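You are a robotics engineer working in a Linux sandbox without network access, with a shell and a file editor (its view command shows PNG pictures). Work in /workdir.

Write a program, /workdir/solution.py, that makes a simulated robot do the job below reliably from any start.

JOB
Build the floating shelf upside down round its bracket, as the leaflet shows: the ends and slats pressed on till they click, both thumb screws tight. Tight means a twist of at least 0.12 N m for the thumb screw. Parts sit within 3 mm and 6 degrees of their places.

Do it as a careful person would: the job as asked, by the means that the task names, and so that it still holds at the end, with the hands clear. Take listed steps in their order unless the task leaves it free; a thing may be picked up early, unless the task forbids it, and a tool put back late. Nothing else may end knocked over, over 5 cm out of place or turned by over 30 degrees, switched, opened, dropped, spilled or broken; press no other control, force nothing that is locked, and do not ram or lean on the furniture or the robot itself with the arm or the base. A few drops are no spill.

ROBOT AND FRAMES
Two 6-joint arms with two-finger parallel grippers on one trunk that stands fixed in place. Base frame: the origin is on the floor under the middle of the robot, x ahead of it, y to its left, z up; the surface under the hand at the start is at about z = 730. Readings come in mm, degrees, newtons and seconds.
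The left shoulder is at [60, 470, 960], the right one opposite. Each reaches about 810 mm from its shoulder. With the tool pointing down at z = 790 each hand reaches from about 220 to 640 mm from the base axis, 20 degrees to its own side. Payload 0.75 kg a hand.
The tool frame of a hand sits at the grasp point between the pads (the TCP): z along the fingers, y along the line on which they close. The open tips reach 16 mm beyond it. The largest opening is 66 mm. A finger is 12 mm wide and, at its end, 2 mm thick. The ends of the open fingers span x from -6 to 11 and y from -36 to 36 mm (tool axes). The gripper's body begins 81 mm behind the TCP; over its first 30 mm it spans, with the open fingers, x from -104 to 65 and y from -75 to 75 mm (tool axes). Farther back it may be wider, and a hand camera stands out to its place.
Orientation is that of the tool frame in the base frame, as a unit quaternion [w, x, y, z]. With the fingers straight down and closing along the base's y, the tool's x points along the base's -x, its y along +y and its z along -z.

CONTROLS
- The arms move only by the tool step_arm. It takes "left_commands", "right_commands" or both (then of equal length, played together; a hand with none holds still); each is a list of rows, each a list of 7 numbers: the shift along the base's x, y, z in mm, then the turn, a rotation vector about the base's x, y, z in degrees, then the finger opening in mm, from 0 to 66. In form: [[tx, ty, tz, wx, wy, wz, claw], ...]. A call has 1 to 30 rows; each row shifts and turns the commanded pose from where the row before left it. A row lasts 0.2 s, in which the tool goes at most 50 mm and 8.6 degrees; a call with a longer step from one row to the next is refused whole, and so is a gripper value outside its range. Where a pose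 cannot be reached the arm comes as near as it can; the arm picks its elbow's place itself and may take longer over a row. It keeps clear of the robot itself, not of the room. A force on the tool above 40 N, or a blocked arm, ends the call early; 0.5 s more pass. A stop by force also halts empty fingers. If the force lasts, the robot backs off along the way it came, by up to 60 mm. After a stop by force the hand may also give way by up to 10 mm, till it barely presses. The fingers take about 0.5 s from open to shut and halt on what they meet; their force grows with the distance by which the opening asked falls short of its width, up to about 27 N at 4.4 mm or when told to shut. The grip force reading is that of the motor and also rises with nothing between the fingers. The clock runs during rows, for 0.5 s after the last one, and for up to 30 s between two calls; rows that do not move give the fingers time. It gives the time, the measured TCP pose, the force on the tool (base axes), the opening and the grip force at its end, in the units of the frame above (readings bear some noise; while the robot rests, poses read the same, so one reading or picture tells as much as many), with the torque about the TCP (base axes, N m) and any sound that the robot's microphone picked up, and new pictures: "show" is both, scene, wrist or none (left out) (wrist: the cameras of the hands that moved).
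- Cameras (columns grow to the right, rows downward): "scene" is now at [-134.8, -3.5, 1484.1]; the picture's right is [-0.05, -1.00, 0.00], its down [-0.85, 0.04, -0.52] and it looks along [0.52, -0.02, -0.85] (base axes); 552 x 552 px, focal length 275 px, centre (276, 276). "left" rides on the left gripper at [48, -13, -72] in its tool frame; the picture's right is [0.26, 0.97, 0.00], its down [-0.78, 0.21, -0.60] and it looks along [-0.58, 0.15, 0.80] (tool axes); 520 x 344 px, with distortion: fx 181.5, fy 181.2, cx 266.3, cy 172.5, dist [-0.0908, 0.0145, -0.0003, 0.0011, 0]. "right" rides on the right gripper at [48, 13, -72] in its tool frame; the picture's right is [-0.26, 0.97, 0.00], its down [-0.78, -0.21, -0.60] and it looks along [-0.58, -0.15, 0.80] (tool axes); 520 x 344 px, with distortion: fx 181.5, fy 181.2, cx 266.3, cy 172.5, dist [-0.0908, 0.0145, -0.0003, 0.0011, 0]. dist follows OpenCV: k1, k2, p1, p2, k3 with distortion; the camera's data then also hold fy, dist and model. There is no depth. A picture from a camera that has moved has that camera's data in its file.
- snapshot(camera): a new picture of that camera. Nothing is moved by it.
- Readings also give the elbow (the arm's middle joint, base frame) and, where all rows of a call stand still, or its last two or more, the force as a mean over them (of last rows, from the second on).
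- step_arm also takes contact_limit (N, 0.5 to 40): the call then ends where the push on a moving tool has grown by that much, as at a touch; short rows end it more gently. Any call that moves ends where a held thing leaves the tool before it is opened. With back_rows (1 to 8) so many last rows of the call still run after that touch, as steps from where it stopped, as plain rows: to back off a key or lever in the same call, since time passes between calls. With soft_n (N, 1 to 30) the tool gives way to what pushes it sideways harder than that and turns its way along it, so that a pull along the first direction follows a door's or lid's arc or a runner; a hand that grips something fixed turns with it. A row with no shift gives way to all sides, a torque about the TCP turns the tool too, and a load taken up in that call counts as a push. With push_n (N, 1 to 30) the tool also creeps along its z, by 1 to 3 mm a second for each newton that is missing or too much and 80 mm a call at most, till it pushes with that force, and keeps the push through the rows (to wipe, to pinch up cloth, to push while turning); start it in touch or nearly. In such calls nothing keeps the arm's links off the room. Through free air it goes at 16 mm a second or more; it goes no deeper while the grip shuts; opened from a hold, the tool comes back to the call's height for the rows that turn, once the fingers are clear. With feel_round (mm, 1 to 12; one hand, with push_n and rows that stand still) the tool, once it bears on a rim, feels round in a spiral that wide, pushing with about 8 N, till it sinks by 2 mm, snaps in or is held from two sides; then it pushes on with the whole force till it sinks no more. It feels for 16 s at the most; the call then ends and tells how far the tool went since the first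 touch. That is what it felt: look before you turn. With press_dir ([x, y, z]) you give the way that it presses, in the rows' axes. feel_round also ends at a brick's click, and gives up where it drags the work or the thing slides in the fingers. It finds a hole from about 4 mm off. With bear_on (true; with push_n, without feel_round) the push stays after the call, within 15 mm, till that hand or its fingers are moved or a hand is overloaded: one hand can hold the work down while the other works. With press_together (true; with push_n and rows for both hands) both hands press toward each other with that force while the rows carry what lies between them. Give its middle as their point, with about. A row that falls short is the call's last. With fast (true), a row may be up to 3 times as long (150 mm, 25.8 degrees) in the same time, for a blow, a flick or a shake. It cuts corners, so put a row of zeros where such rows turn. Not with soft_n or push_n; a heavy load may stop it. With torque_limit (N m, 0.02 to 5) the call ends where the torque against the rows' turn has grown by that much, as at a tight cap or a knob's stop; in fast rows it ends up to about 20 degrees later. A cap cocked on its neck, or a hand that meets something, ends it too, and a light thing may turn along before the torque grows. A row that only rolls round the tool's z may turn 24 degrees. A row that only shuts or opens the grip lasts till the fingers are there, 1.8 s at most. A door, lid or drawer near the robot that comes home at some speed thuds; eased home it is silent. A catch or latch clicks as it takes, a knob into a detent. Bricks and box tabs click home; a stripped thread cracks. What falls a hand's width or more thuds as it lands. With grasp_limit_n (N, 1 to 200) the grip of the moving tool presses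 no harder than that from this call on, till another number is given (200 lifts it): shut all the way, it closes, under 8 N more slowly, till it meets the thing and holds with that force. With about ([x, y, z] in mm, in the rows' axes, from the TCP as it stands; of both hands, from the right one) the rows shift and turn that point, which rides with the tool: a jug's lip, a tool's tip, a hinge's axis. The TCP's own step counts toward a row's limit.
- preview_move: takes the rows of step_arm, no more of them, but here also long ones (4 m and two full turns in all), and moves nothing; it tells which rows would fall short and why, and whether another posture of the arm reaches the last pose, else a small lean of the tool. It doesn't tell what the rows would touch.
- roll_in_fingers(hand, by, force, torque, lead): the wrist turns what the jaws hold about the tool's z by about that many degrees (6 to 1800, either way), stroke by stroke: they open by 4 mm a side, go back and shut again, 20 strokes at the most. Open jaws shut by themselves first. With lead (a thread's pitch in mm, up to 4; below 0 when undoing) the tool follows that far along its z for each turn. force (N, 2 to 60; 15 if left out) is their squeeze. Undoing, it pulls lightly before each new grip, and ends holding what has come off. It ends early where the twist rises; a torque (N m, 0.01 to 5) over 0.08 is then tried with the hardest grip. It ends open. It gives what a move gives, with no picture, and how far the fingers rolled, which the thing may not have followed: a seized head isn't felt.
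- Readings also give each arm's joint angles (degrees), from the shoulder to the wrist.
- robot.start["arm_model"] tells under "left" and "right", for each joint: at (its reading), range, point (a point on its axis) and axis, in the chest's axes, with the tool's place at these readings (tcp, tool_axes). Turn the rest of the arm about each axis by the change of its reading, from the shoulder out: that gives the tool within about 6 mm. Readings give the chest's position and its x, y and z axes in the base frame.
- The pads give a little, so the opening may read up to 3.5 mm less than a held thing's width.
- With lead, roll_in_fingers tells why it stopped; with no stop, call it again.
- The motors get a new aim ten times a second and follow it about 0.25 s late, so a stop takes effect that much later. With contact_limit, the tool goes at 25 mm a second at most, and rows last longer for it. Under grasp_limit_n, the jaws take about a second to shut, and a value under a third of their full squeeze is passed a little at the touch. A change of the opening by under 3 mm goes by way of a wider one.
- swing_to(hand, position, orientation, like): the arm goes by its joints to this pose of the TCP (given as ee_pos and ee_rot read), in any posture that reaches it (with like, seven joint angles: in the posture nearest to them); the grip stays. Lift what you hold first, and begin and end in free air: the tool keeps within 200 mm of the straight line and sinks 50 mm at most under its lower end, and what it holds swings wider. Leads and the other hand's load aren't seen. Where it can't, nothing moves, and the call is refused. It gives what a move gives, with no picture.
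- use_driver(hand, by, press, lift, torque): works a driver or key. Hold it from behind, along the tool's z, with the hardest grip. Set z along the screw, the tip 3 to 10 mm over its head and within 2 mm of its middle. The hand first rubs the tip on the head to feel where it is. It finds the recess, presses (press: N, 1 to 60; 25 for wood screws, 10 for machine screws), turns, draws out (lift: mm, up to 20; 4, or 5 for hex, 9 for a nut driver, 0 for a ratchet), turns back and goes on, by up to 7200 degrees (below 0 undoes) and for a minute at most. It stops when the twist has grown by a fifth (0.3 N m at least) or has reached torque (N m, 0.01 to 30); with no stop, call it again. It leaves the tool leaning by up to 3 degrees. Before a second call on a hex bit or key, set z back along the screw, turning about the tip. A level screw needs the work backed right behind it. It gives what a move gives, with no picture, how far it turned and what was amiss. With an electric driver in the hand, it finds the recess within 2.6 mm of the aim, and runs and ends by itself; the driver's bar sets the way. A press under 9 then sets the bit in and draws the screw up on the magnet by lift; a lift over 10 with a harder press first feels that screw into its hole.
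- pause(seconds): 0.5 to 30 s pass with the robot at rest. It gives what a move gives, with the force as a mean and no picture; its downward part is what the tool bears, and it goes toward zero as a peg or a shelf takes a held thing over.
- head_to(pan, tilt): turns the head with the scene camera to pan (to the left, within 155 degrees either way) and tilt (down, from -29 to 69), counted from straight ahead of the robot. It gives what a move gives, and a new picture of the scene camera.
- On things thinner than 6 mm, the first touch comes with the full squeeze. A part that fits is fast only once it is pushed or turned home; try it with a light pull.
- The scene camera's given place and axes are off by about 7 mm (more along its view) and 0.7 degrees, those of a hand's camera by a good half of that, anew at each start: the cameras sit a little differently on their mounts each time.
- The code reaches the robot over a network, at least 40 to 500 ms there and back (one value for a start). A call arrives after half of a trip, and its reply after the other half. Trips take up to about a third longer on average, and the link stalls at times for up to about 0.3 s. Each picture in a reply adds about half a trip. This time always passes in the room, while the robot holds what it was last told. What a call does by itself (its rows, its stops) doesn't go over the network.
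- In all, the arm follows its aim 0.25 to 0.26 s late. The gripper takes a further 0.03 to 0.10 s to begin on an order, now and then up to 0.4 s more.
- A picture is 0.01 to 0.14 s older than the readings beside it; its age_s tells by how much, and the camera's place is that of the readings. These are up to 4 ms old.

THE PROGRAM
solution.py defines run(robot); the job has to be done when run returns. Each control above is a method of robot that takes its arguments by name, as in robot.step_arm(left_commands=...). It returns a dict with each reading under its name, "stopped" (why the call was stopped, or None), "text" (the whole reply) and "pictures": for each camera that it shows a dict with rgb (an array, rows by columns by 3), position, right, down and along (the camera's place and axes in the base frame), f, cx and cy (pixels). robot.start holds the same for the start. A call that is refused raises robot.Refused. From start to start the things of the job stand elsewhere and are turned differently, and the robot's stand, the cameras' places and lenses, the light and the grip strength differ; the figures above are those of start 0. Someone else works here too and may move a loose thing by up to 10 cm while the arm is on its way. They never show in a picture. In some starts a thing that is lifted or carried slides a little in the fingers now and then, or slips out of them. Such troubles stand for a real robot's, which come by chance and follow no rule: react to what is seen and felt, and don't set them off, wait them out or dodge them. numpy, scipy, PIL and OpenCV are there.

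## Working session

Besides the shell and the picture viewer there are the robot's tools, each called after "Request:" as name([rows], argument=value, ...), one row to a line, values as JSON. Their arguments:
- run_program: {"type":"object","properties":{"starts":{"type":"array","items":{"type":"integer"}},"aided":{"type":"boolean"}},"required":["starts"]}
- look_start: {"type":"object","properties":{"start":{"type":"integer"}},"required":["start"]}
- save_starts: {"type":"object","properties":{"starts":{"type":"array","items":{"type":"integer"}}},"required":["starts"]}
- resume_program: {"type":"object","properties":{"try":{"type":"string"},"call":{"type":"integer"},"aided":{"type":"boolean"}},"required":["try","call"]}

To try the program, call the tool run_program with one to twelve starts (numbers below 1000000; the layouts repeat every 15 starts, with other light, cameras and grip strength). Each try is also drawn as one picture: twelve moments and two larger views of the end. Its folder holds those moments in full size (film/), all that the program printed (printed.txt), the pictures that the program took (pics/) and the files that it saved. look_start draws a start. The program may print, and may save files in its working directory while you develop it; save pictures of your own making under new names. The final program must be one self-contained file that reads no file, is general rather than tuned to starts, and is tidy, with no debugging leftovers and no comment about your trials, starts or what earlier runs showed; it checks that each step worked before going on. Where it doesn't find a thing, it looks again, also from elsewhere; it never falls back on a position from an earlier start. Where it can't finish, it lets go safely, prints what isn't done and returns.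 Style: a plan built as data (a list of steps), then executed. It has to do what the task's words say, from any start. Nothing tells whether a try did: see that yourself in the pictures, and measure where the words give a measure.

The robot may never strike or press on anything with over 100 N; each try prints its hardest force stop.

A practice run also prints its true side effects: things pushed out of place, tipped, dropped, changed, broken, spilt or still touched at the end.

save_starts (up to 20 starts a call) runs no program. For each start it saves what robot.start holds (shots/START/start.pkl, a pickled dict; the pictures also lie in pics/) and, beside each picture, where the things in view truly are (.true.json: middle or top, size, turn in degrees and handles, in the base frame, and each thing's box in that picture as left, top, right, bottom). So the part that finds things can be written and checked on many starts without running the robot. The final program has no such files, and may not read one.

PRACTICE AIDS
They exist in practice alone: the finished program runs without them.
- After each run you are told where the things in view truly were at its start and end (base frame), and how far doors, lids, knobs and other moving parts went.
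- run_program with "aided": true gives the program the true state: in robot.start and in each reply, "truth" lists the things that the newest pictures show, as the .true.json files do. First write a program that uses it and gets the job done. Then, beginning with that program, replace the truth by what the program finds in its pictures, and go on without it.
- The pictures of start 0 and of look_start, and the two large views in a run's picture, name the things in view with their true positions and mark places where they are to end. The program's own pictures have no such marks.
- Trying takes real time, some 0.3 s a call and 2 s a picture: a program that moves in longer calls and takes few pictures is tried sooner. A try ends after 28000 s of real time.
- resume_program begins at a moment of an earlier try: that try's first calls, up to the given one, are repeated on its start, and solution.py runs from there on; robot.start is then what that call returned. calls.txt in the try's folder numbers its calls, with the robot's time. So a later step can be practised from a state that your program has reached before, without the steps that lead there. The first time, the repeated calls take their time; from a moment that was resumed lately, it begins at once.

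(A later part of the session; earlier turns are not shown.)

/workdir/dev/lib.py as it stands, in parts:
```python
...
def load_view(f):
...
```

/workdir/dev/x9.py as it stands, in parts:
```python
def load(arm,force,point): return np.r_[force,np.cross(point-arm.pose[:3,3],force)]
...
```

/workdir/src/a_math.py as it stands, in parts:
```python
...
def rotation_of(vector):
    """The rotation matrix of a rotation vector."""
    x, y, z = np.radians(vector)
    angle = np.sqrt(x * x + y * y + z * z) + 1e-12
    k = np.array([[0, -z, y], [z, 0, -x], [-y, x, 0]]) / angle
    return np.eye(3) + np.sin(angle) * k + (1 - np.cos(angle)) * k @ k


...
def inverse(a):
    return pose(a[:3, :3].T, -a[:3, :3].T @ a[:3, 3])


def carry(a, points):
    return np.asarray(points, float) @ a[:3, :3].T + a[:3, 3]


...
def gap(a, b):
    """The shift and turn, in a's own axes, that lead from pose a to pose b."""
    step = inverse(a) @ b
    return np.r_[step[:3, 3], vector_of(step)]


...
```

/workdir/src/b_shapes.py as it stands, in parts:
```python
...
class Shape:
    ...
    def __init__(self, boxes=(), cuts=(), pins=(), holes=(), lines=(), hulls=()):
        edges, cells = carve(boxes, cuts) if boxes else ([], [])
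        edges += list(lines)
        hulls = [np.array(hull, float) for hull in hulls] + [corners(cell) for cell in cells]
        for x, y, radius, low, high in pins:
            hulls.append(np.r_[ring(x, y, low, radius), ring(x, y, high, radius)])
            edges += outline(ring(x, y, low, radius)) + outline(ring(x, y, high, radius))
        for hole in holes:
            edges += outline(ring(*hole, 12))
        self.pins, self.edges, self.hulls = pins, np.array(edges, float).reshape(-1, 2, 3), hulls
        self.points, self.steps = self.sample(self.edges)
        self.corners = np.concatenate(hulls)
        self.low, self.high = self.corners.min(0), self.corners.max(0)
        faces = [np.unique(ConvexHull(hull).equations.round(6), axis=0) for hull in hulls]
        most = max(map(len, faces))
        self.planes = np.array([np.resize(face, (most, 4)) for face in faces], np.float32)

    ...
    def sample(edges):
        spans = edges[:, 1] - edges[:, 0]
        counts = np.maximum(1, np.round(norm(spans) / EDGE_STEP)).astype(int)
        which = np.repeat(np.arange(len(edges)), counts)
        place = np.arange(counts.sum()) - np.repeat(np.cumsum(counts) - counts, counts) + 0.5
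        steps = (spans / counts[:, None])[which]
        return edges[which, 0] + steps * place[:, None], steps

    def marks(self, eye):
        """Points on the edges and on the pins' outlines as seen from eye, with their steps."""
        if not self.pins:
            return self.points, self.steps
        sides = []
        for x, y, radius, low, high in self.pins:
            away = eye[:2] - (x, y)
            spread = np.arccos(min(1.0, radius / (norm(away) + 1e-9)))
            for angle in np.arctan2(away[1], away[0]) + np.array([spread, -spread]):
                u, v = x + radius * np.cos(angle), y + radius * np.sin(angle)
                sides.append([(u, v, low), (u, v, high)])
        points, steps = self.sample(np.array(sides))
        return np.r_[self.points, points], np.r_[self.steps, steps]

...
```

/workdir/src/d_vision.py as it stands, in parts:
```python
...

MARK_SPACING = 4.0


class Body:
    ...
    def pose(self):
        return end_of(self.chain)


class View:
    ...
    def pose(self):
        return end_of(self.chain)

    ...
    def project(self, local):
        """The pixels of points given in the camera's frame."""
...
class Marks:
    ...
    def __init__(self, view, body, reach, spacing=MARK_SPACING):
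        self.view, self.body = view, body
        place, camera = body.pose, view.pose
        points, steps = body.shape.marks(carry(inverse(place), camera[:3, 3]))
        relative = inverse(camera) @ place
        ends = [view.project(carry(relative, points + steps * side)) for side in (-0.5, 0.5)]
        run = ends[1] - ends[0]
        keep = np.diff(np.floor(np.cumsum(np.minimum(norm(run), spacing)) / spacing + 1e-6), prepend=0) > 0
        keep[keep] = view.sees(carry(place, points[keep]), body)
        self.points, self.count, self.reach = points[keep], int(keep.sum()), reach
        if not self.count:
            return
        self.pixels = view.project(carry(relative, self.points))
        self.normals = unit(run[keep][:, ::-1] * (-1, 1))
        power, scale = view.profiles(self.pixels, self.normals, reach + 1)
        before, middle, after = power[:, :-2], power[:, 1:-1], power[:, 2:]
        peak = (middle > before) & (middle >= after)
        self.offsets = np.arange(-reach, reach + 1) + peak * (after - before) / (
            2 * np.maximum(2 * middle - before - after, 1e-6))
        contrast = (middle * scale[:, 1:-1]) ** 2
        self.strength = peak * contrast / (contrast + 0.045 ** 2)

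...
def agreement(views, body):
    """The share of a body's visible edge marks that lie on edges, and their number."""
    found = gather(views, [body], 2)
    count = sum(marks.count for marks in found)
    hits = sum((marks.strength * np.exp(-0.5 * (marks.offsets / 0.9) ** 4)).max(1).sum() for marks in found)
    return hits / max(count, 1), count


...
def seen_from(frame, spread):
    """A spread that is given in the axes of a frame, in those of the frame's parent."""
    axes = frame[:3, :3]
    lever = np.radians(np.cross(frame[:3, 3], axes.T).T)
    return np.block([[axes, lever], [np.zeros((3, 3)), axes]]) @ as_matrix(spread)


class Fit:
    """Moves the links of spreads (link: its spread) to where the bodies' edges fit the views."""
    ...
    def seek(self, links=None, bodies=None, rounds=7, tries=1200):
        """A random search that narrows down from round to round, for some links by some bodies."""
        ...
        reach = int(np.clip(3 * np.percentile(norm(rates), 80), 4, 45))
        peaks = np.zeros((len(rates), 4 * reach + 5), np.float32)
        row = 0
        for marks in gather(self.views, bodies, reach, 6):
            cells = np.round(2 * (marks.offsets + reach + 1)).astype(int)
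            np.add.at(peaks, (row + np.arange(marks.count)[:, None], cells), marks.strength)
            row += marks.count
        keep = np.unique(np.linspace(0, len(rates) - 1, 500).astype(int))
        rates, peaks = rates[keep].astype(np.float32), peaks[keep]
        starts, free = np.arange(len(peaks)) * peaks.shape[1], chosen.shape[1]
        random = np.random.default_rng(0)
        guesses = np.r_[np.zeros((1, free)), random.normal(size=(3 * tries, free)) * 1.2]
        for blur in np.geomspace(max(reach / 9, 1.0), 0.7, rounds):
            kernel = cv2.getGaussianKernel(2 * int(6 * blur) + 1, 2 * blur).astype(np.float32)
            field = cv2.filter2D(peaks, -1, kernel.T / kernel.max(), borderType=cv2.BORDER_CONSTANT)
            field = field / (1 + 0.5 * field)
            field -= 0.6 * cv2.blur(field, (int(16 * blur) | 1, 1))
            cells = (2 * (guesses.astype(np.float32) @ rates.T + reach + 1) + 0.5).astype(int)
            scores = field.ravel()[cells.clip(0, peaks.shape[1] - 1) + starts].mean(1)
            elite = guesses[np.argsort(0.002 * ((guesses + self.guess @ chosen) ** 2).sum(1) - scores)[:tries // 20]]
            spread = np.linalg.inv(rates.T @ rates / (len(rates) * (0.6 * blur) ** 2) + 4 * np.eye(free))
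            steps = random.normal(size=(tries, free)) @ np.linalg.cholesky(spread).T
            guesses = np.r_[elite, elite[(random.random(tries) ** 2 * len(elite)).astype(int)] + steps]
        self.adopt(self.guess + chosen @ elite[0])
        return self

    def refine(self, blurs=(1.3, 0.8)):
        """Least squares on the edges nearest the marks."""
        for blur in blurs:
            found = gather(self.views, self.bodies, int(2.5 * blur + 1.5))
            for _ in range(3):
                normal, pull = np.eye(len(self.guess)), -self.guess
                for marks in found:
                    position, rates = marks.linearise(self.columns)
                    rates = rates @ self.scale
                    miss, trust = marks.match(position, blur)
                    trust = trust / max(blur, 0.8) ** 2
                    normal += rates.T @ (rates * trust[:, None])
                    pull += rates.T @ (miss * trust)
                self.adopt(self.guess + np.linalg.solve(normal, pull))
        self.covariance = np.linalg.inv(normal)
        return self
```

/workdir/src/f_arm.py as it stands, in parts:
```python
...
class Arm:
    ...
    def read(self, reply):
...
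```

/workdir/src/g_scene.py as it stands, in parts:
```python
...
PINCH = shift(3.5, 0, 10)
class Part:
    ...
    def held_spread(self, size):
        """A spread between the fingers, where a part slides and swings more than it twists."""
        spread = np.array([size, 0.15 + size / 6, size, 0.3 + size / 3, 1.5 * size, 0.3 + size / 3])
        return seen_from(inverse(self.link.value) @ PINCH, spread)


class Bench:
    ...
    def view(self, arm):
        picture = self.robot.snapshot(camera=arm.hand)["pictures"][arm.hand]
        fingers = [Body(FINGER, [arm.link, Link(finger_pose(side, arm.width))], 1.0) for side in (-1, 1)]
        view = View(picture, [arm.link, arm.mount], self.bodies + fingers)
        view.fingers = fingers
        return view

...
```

View /workdir/pics/a.png

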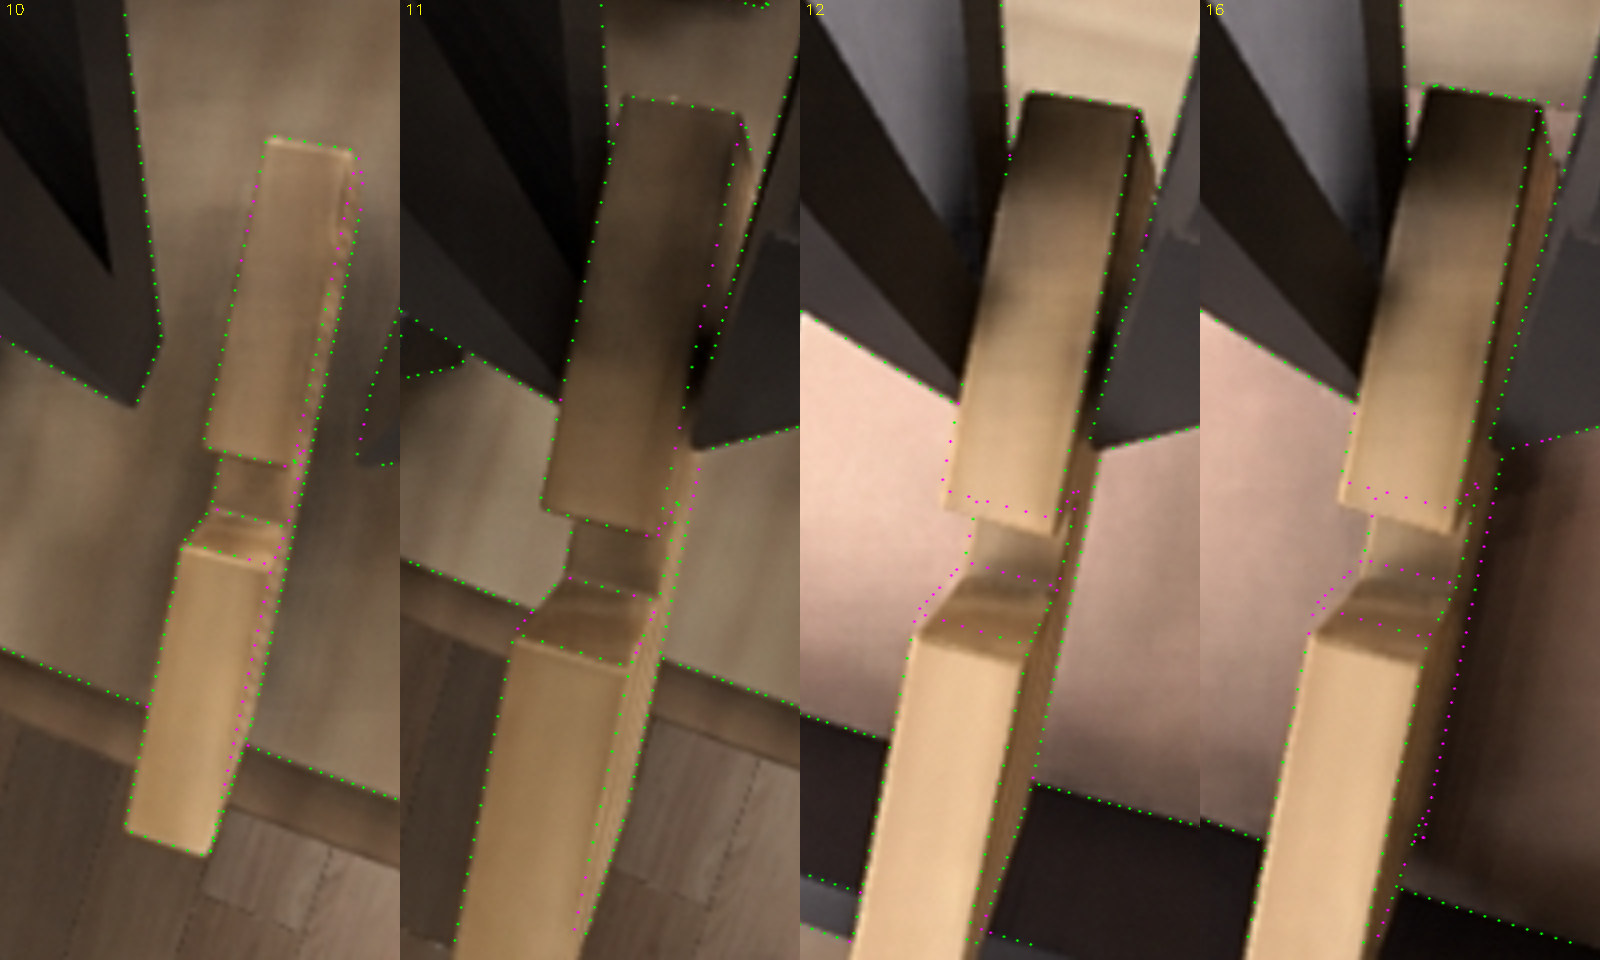

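```bash
cd /workdir; export OMP_NUM_THREADS=1 OPENBLAS_NUM_THREADS=1; python - <<'EOF'
p='/workdir/src/b_shapes.py'; s=open(p).read()
s=s.replace("self.points, self.steps = self.sample(self.edges)","self.points, self.steps, self.owners = self.sample(self.edges)")
s=s.replace("return edges[which, 0] + steps * place[:, None], steps\n","return edges[which, 0] + steps * place[:, None], steps, which\n")
s=s.replace('''as seen from eye, with their steps."""
        if not self.pins:
            return self.points, self.steps''','''as seen from eye, their steps and their edges."""
        if not self.pins:
            return self.points, self.steps, self.owners''')
s=s.replace('''        points, steps = self.sample(np.array(sides))
        return np.r_[self.points, points], np.r_[self.steps, steps]''','''        points, steps, owners = self.sample(np.array(sides))
        return np.r_[self.points, points], np.r_[self.steps, steps], np.r_[self.owners, owners + len(self.edges)]''')
open(p,'w').write(s)
p='/workdir/src/d_vision.py'; s=open(p).read()
s=s.replace("MARK_SPACING = 4.0","MARK_SPACING = 4.0\nEDGE_WORTH = 24.0")
s=s.replace("points, steps = body.shape.marks(","points, steps, owners = body.shape.marks(")
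s=s.replace('''        self.pixels = view.project(carry(relative, self.points))
''','''        # The marks of one edge err together, so a long edge counts for little more than a short one.
        self.weights = 1 / (1 + np.bincount(owners[keep])[owners[keep]] * spacing / EDGE_WORTH)
        self.pixels = view.project(carry(relative, self.points))
''')
s=s.replace('''    count = sum(marks.count for marks in found)
    hits = sum((marks.strength * np.exp(-0.5 * (marks.offsets / 0.9) ** 4)).max(1).sum() for marks in found)
    return hits / max(count, 1), count''','''    hits = sum((marks.strength * np.exp(-0.5 * (marks.offsets / 0.9) ** 4)).max(1) @ marks.weights for marks in found)
    return hits / (sum(marks.weights.sum() for marks in found) + 1e-9), sum(marks.count for marks in found)''')
s=s.replace('''        rates, peaks = rates[keep].astype(np.float32), peaks[keep]
''','''        rates, peaks = rates[keep].astype(np.float32), peaks[keep]
        weights = np.concatenate([marks.weights for marks in found])[keep].astype(np.float32)
        weights /= weights.sum()
''')
s=s.replace("+ starts].mean(1)","+ starts] @ weights")
s=s.replace("spread = np.linalg.inv(rates.T @ rates / (len(rates) * (0.6 * blur) ** 2) + 4 * np.eye(free))","spread = np.linalg.inv(rates.T * weights @ rates / (0.6 * blur) ** 2 + 4 * np.eye(free))")
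s=s.replace("trust = trust / max(blur, 0.8) ** 2","trust = 2 * trust * marks.weights / max(blur, 0.8) ** 2")
open(p,'w').write(s)
EOF
cat > dev/t.py <<'EOF'
exec(open('/workdir/dev/lib.py').read())
def centre(p):
    G=inverse(p.link.value)@PINCH; a=np.round(G[:3,1]); R=rotation_of(np.degrees(np.cross(G[:3,1],a)))@G[:3,:3]; c=G[:3,3]; p.link.value=inverse(pose(R,c-a*(c@a))@inverse(PINCH))
for EDGE_WORTH in (1e9,60,24,10):
  for size in (1,3):
    out=[]
    for run in ('016_start0','016_start1'):
        v=load_view('runs/%s/v011.pkl'%run); G=v.held.link.value; R=[]
        for n in range(11,47):
            v=load_view('runs/%s/v%03d.pkl'%(run,n))
            if not v.held or v.held.pose[2,3]<748: continue
            v.held.link.value=G; centre(v.held); g=v.held.link.value
            Fit([v],[v.held],{v.held.link:v.held.held_spread(size)}).seek().refine(); R.append(np.r_[gap(g,v.held.link.value),agreement([v],v.held)[0]])
        R=np.array(R); print(EDGE_WORTH,size,run,R.mean(0),R.std(0))
        if EDGE_WORTH==24 and size==3: print(R[:,[0,2,4]].T.round(1))
EOF
python dev/t.py
```

```text
1000000000.0 1 016_start0 [-2.16  0.13  1.01 -1.32  4.47  0.34  0.68] [1.01 0.21 2.18 0.43 2.98 0.29 0.02]
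1000000000.0 1 016_start1 [ 0.   -0.16  1.28  1.12 -2.34  0.09  0.68] [0.27 0.27 0.96 0.62 0.92 0.16 0.03]
1000000000.0 3 016_start0 [-3.06  0.24  0.53 -1.25  6.64  0.64  0.71] [2.02 0.25 2.86 0.4  3.   0.29 0.04]
1000000000.0 3 016_start1 [ 0.47 -0.16 -0.28  1.41 -3.47  0.17  0.69] [0.62 0.51 0.99 0.94 1.69 0.18 0.03]
60 1 016_start0 [-1.28  0.05  1.38 -1.31  3.32  0.13  0.61] [1.02 0.19 1.48 0.46 2.48 0.36 0.03]
60 1 016_start1 [ 0.15 -0.08  1.81  0.97 -2.51 -0.09  0.6 ] [0.23 0.24 0.93 0.54 0.88 0.19 0.03]
60 3 016_start0 [-3.13  0.21  0.82 -1.2   6.5   0.61  0.65] [1.84 0.31 3.37 0.39 2.49 0.35 0.04]
60 3 016_start1 [ 0.37 -0.16  0.68  1.18 -3.12  0.1   0.62] [0.31 0.3  1.24 0.72 0.97 0.18 0.02]
24 1 016_start0 [-0.89  0.03  1.76 -1.21  2.83  0.    0.57] [0.97 0.16 1.15 0.49 2.4  0.39 0.03]
24 1 016_start1 [ 0.09 -0.05  1.87  0.87 -2.44 -0.22  0.56] [0.27 0.23 0.88 0.51 0.81 0.16 0.03]
24 3 016_start0 [-2.92  0.19  1.06 -1.17  6.4   0.61  0.62] [1.85 0.32 3.38 0.42 2.46 0.35 0.04]
[[-0.2 -4.3 -4.6  0.5 -4.7 -4.3 -4.4 -4.3 -4.6 -4.7 -4.7 -4.8 -0.8 -0.8 -5.  -0.5 -0.7 -3.4 -3.7 -4.  -0.8 -2.9 -1.2 -1.2]
 [ 0.  -3.7 -3.9 -1.8 -2.2 -2.2 -2.3 -2.3 -1.  -1.2 -1.3 -1.5  2.4  2.5  0.9  1.7  5.   4.   4.   3.5  6.3  5.3  6.7  6.6]
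 [ 0.3  3.8  4.1  1.4  5.4  4.8  4.8  4.6  6.1  6.1  6.1  6.   7.2  7.   8.6  7.3  6.4  9.3  9.7  9.6  7.8 10.2  8.5  8.5]]
24 3 016_start1 [ 0.34 -0.09  1.07  1.13 -3.03 -0.01  0.58] [0.33 0.28 1.28 0.65 1.   0.18 0.03]
[[ 0.2  0.1  1.1  0.6  0.5  0.2  1.2  0.5  0.5  0.3  0.1  0.4  0.4  0.5  0.2  0.1  0.3  0.4  0.3  0.3  0.4  0.1 -0.2 -0.3]
 [ 0.   0.6 -0.8  0.3  3.1  2.  -0.3  2.3 -0.1 -0.1  3.2  0.6  0.8  0.2  0.4  2.1  1.  -0.7  0.5  3.3  3.1  0.8  0.8  2.8]
 [-0.2 -0.8 -2.5 -1.7 -3.  -2.8 -4.6 -3.1 -3.5 -3.3 -2.4 -3.  -3.6 -3.8 -3.3 -2.7 -3.7 -4.1 -3.8 -3.3 -3.8 -4.  -3.3 -2.6]]
10 1 016_start0 [-0.46  0.13  1.55 -1.    1.92 -0.19  0.53] [0.68 0.17 0.75 0.38 1.54 0.51 0.05]
10 1 016_start1 [ 0.07 -0.07  1.91  0.7  -2.34 -0.31  0.53] [0.3  0.2  0.91 0.43 0.77 0.13 0.03]
10 3 016_start0 [-3.02  0.18  1.34 -1.1   6.19  0.59  0.6 ] [1.46 0.36 3.56 0.41 2.2  0.34 0.04]
10 3 016_start1 [ 0.18 -0.05  1.66  1.   -2.72 -0.12  0.55] [0.33 0.26 1.33 0.6  0.94 0.19 0.03]
```

```bash
cd /workdir; export OMP_NUM_THREADS=1 OPENBLAS_NUM_THREADS=1; python - <<'EOF'
p='/workdir/src/d_vision.py'; s=open(p).read()
s=s.replace('''        weights = np.concatenate([marks.weights for marks in found])[keep].astype(np.float32)
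        weights /= weights.sum()
''','''        weights = np.concatenate([marks.weights for marks in found]).astype(np.float32)
        total, weights = weights.sum(), weights[keep] / weights[keep].sum()
''')
s=s.replace("np.argsort(0.002 * ((guesses + self.guess @ chosen) ** 2).sum(1) - scores)","np.argsort(((guesses + self.guess @ chosen) ** 2).sum(1) / (3 * total) - scores)")
s=s.replace("np.geomspace(max(reach / 9, 1.0), 0.7, rounds)","np.geomspace(max(reach / 9, 1.2), 0.9, rounds)")
s=s.replace("np.exp(-0.5 * (marks.offsets / 0.9) ** 4)","np.exp(-0.5 * (marks.offsets / 1.2) ** 4)")
open(p,'w').write(s)
EOF
cat > dev/t.py <<'EOF'
exec(open('/workdir/dev/lib.py').read())
def centre(p):
    G=inverse(p.link.value)@PINCH; a=np.round(G[:3,1]); R=rotation_of(np.degrees(np.cross(G[:3,1],a)))@G[:3,:3]; c=G[:3,3]; p.link.value=inverse(pose(R,c-a*(c@a))@inverse(PINCH))
sp=lambda p,size: seen_from(inverse(p.link.value)@PINCH,(size,.2,size,.4,1.5*size,.4))
for run in ('016_start0','016_start1'):
    v=load_view('runs/%s/v011.pkl'%run); G=v.held.link.value; R=[]
    for n in range(11,47):
        v=load_view('runs/%s/v%03d.pkl'%(run,n)); p=v.held
        if not p or p.pose[2,3]<748: continue
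        p.link.value=G; centre(p); g=p.link.value
        Fit([v],[p],{p.link:sp(p,.25)}).refine(); a0=agreement([v],p)[0]; p.link.value=g
        Fit([v],[p],{p.link:sp(p,2.5)}).seek(); Fit([v],[p],{p.link:sp(p,.4)}).refine(); R.append(np.r_[gap(g,p.link.value)[[0,2,4]],100*a0,100*agreement([v],p)[0]])
    print(np.array(R).T.round(1))
EOF
python dev/t.py; python - <<'EOF'
import pickle,glob
print(pickle.load(open('/workdir/runs/007_start14/log.pkl','rb'))[3]['truth'][:3])
EOF
```

```text
[[ 0.2  0.9  0.7  1.   0.8  0.5  0.5  0.2  0.1 -0.3  0.3  0.4 -1.  -1.4 -1.3 -0.8 -2.5 -1.8 -1.6 -1.6  1.1  0.1  0.  -1.1]
 [ 0.1  0.5  0.5  0.5  1.4  1.5  1.6  1.5  2.3  2.6  2.4  2.3  4.4  4.8  4.6  4.3  4.8  6.1  5.9  5.9  2.4  5.4  5.5  3.3]
 [-0.3 -1.2 -1.  -1.4 -0.4  0.1  0.1  0.7  1.7  2.3  1.2  1.   5.5  6.4  6.2  5.   6.3  8.4  8.1  8.1  0.3  4.8  5.1  4.8]
 [73.1 65.8 66.2 65.5 60.5 65.8 64.9 62.8 58.6 63.  63.2 61.9 43.3 47.  48.  54.6 35.9 35.2 35.4 37.7 34.  33.7 31.  31.9]
 [72.2 67.9 68.  66.6 67.  68.6 68.2 67.7 65.9 68.9 66.5 64.9 66.9 66.7 69.1 68.  60.3 69.  71.  70.6 45.5 58.4 54.9 59.9]]
[[ 0.   0.1  0.3  0.5  0.6  0.8  0.9  0.8  0.4  0.4  0.4  0.5  0.1 -0.1 -0.1  0.6 -0.   0.5 -0.  -0.1 -0.6 -0.6 -0.1 -0.2]
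 [ 0.4  0.6  0.2  0.5  2.6  2.8  2.9  2.6  3.2  3.2  3.3  3.   3.8  3.6  3.9  3.2  4.1  3.7  4.3  4.1  4.7  4.7  4.3  4.3]
 [-0.1 -0.7 -1.1 -1.5 -3.2 -3.7 -3.7 -3.4 -3.  -2.9 -2.8 -3.  -2.9 -2.7 -2.4 -3.6 -2.9 -3.7 -2.7 -2.6 -2.1 -2.2 -2.9 -2.6]
 [64.9 73.2 66.6 67.2 58.4 46.9 51.5 57.9 54.3 43.1 49.  52.5 55.4 51.1 53.7 56.8 48.2 44.3 49.5 50.  49.5 48.  50.6 50.6]
 [64.9 71.  67.4 69.4 67.7 65.1 65.6 67.5 63.9 63.5 64.6 64.3 66.3 63.4 64.5 65.6 66.1 62.6 62.7 67.1 65.5 63.5 62.6 66.3]]
[{'name': 'notched rib', 'centre': [326.0, 262.0, 757.0], 'size': [12.0, 96.0, 37.0], 'yaw': -67.0, 'tilt': 0, 'foot_top_z': [739.0, 776.0]}, {'name': 'notched rib', 'centre': [231.0, 277.0, 736.0], 'size': [12.0, 96.0, 37.0], 'yaw': -119.0, 'tilt': 90, 'foot_top_z': [730.0, 742.0]}, {'name': 'notched rib', 'centre': [339.0, 318.0, 757.0], 'size': [12.0, 96.0, 37.0], 'yaw': 80.0, 'tilt': 0, 'foot_top_z': [739.0, 776.0]}]
```

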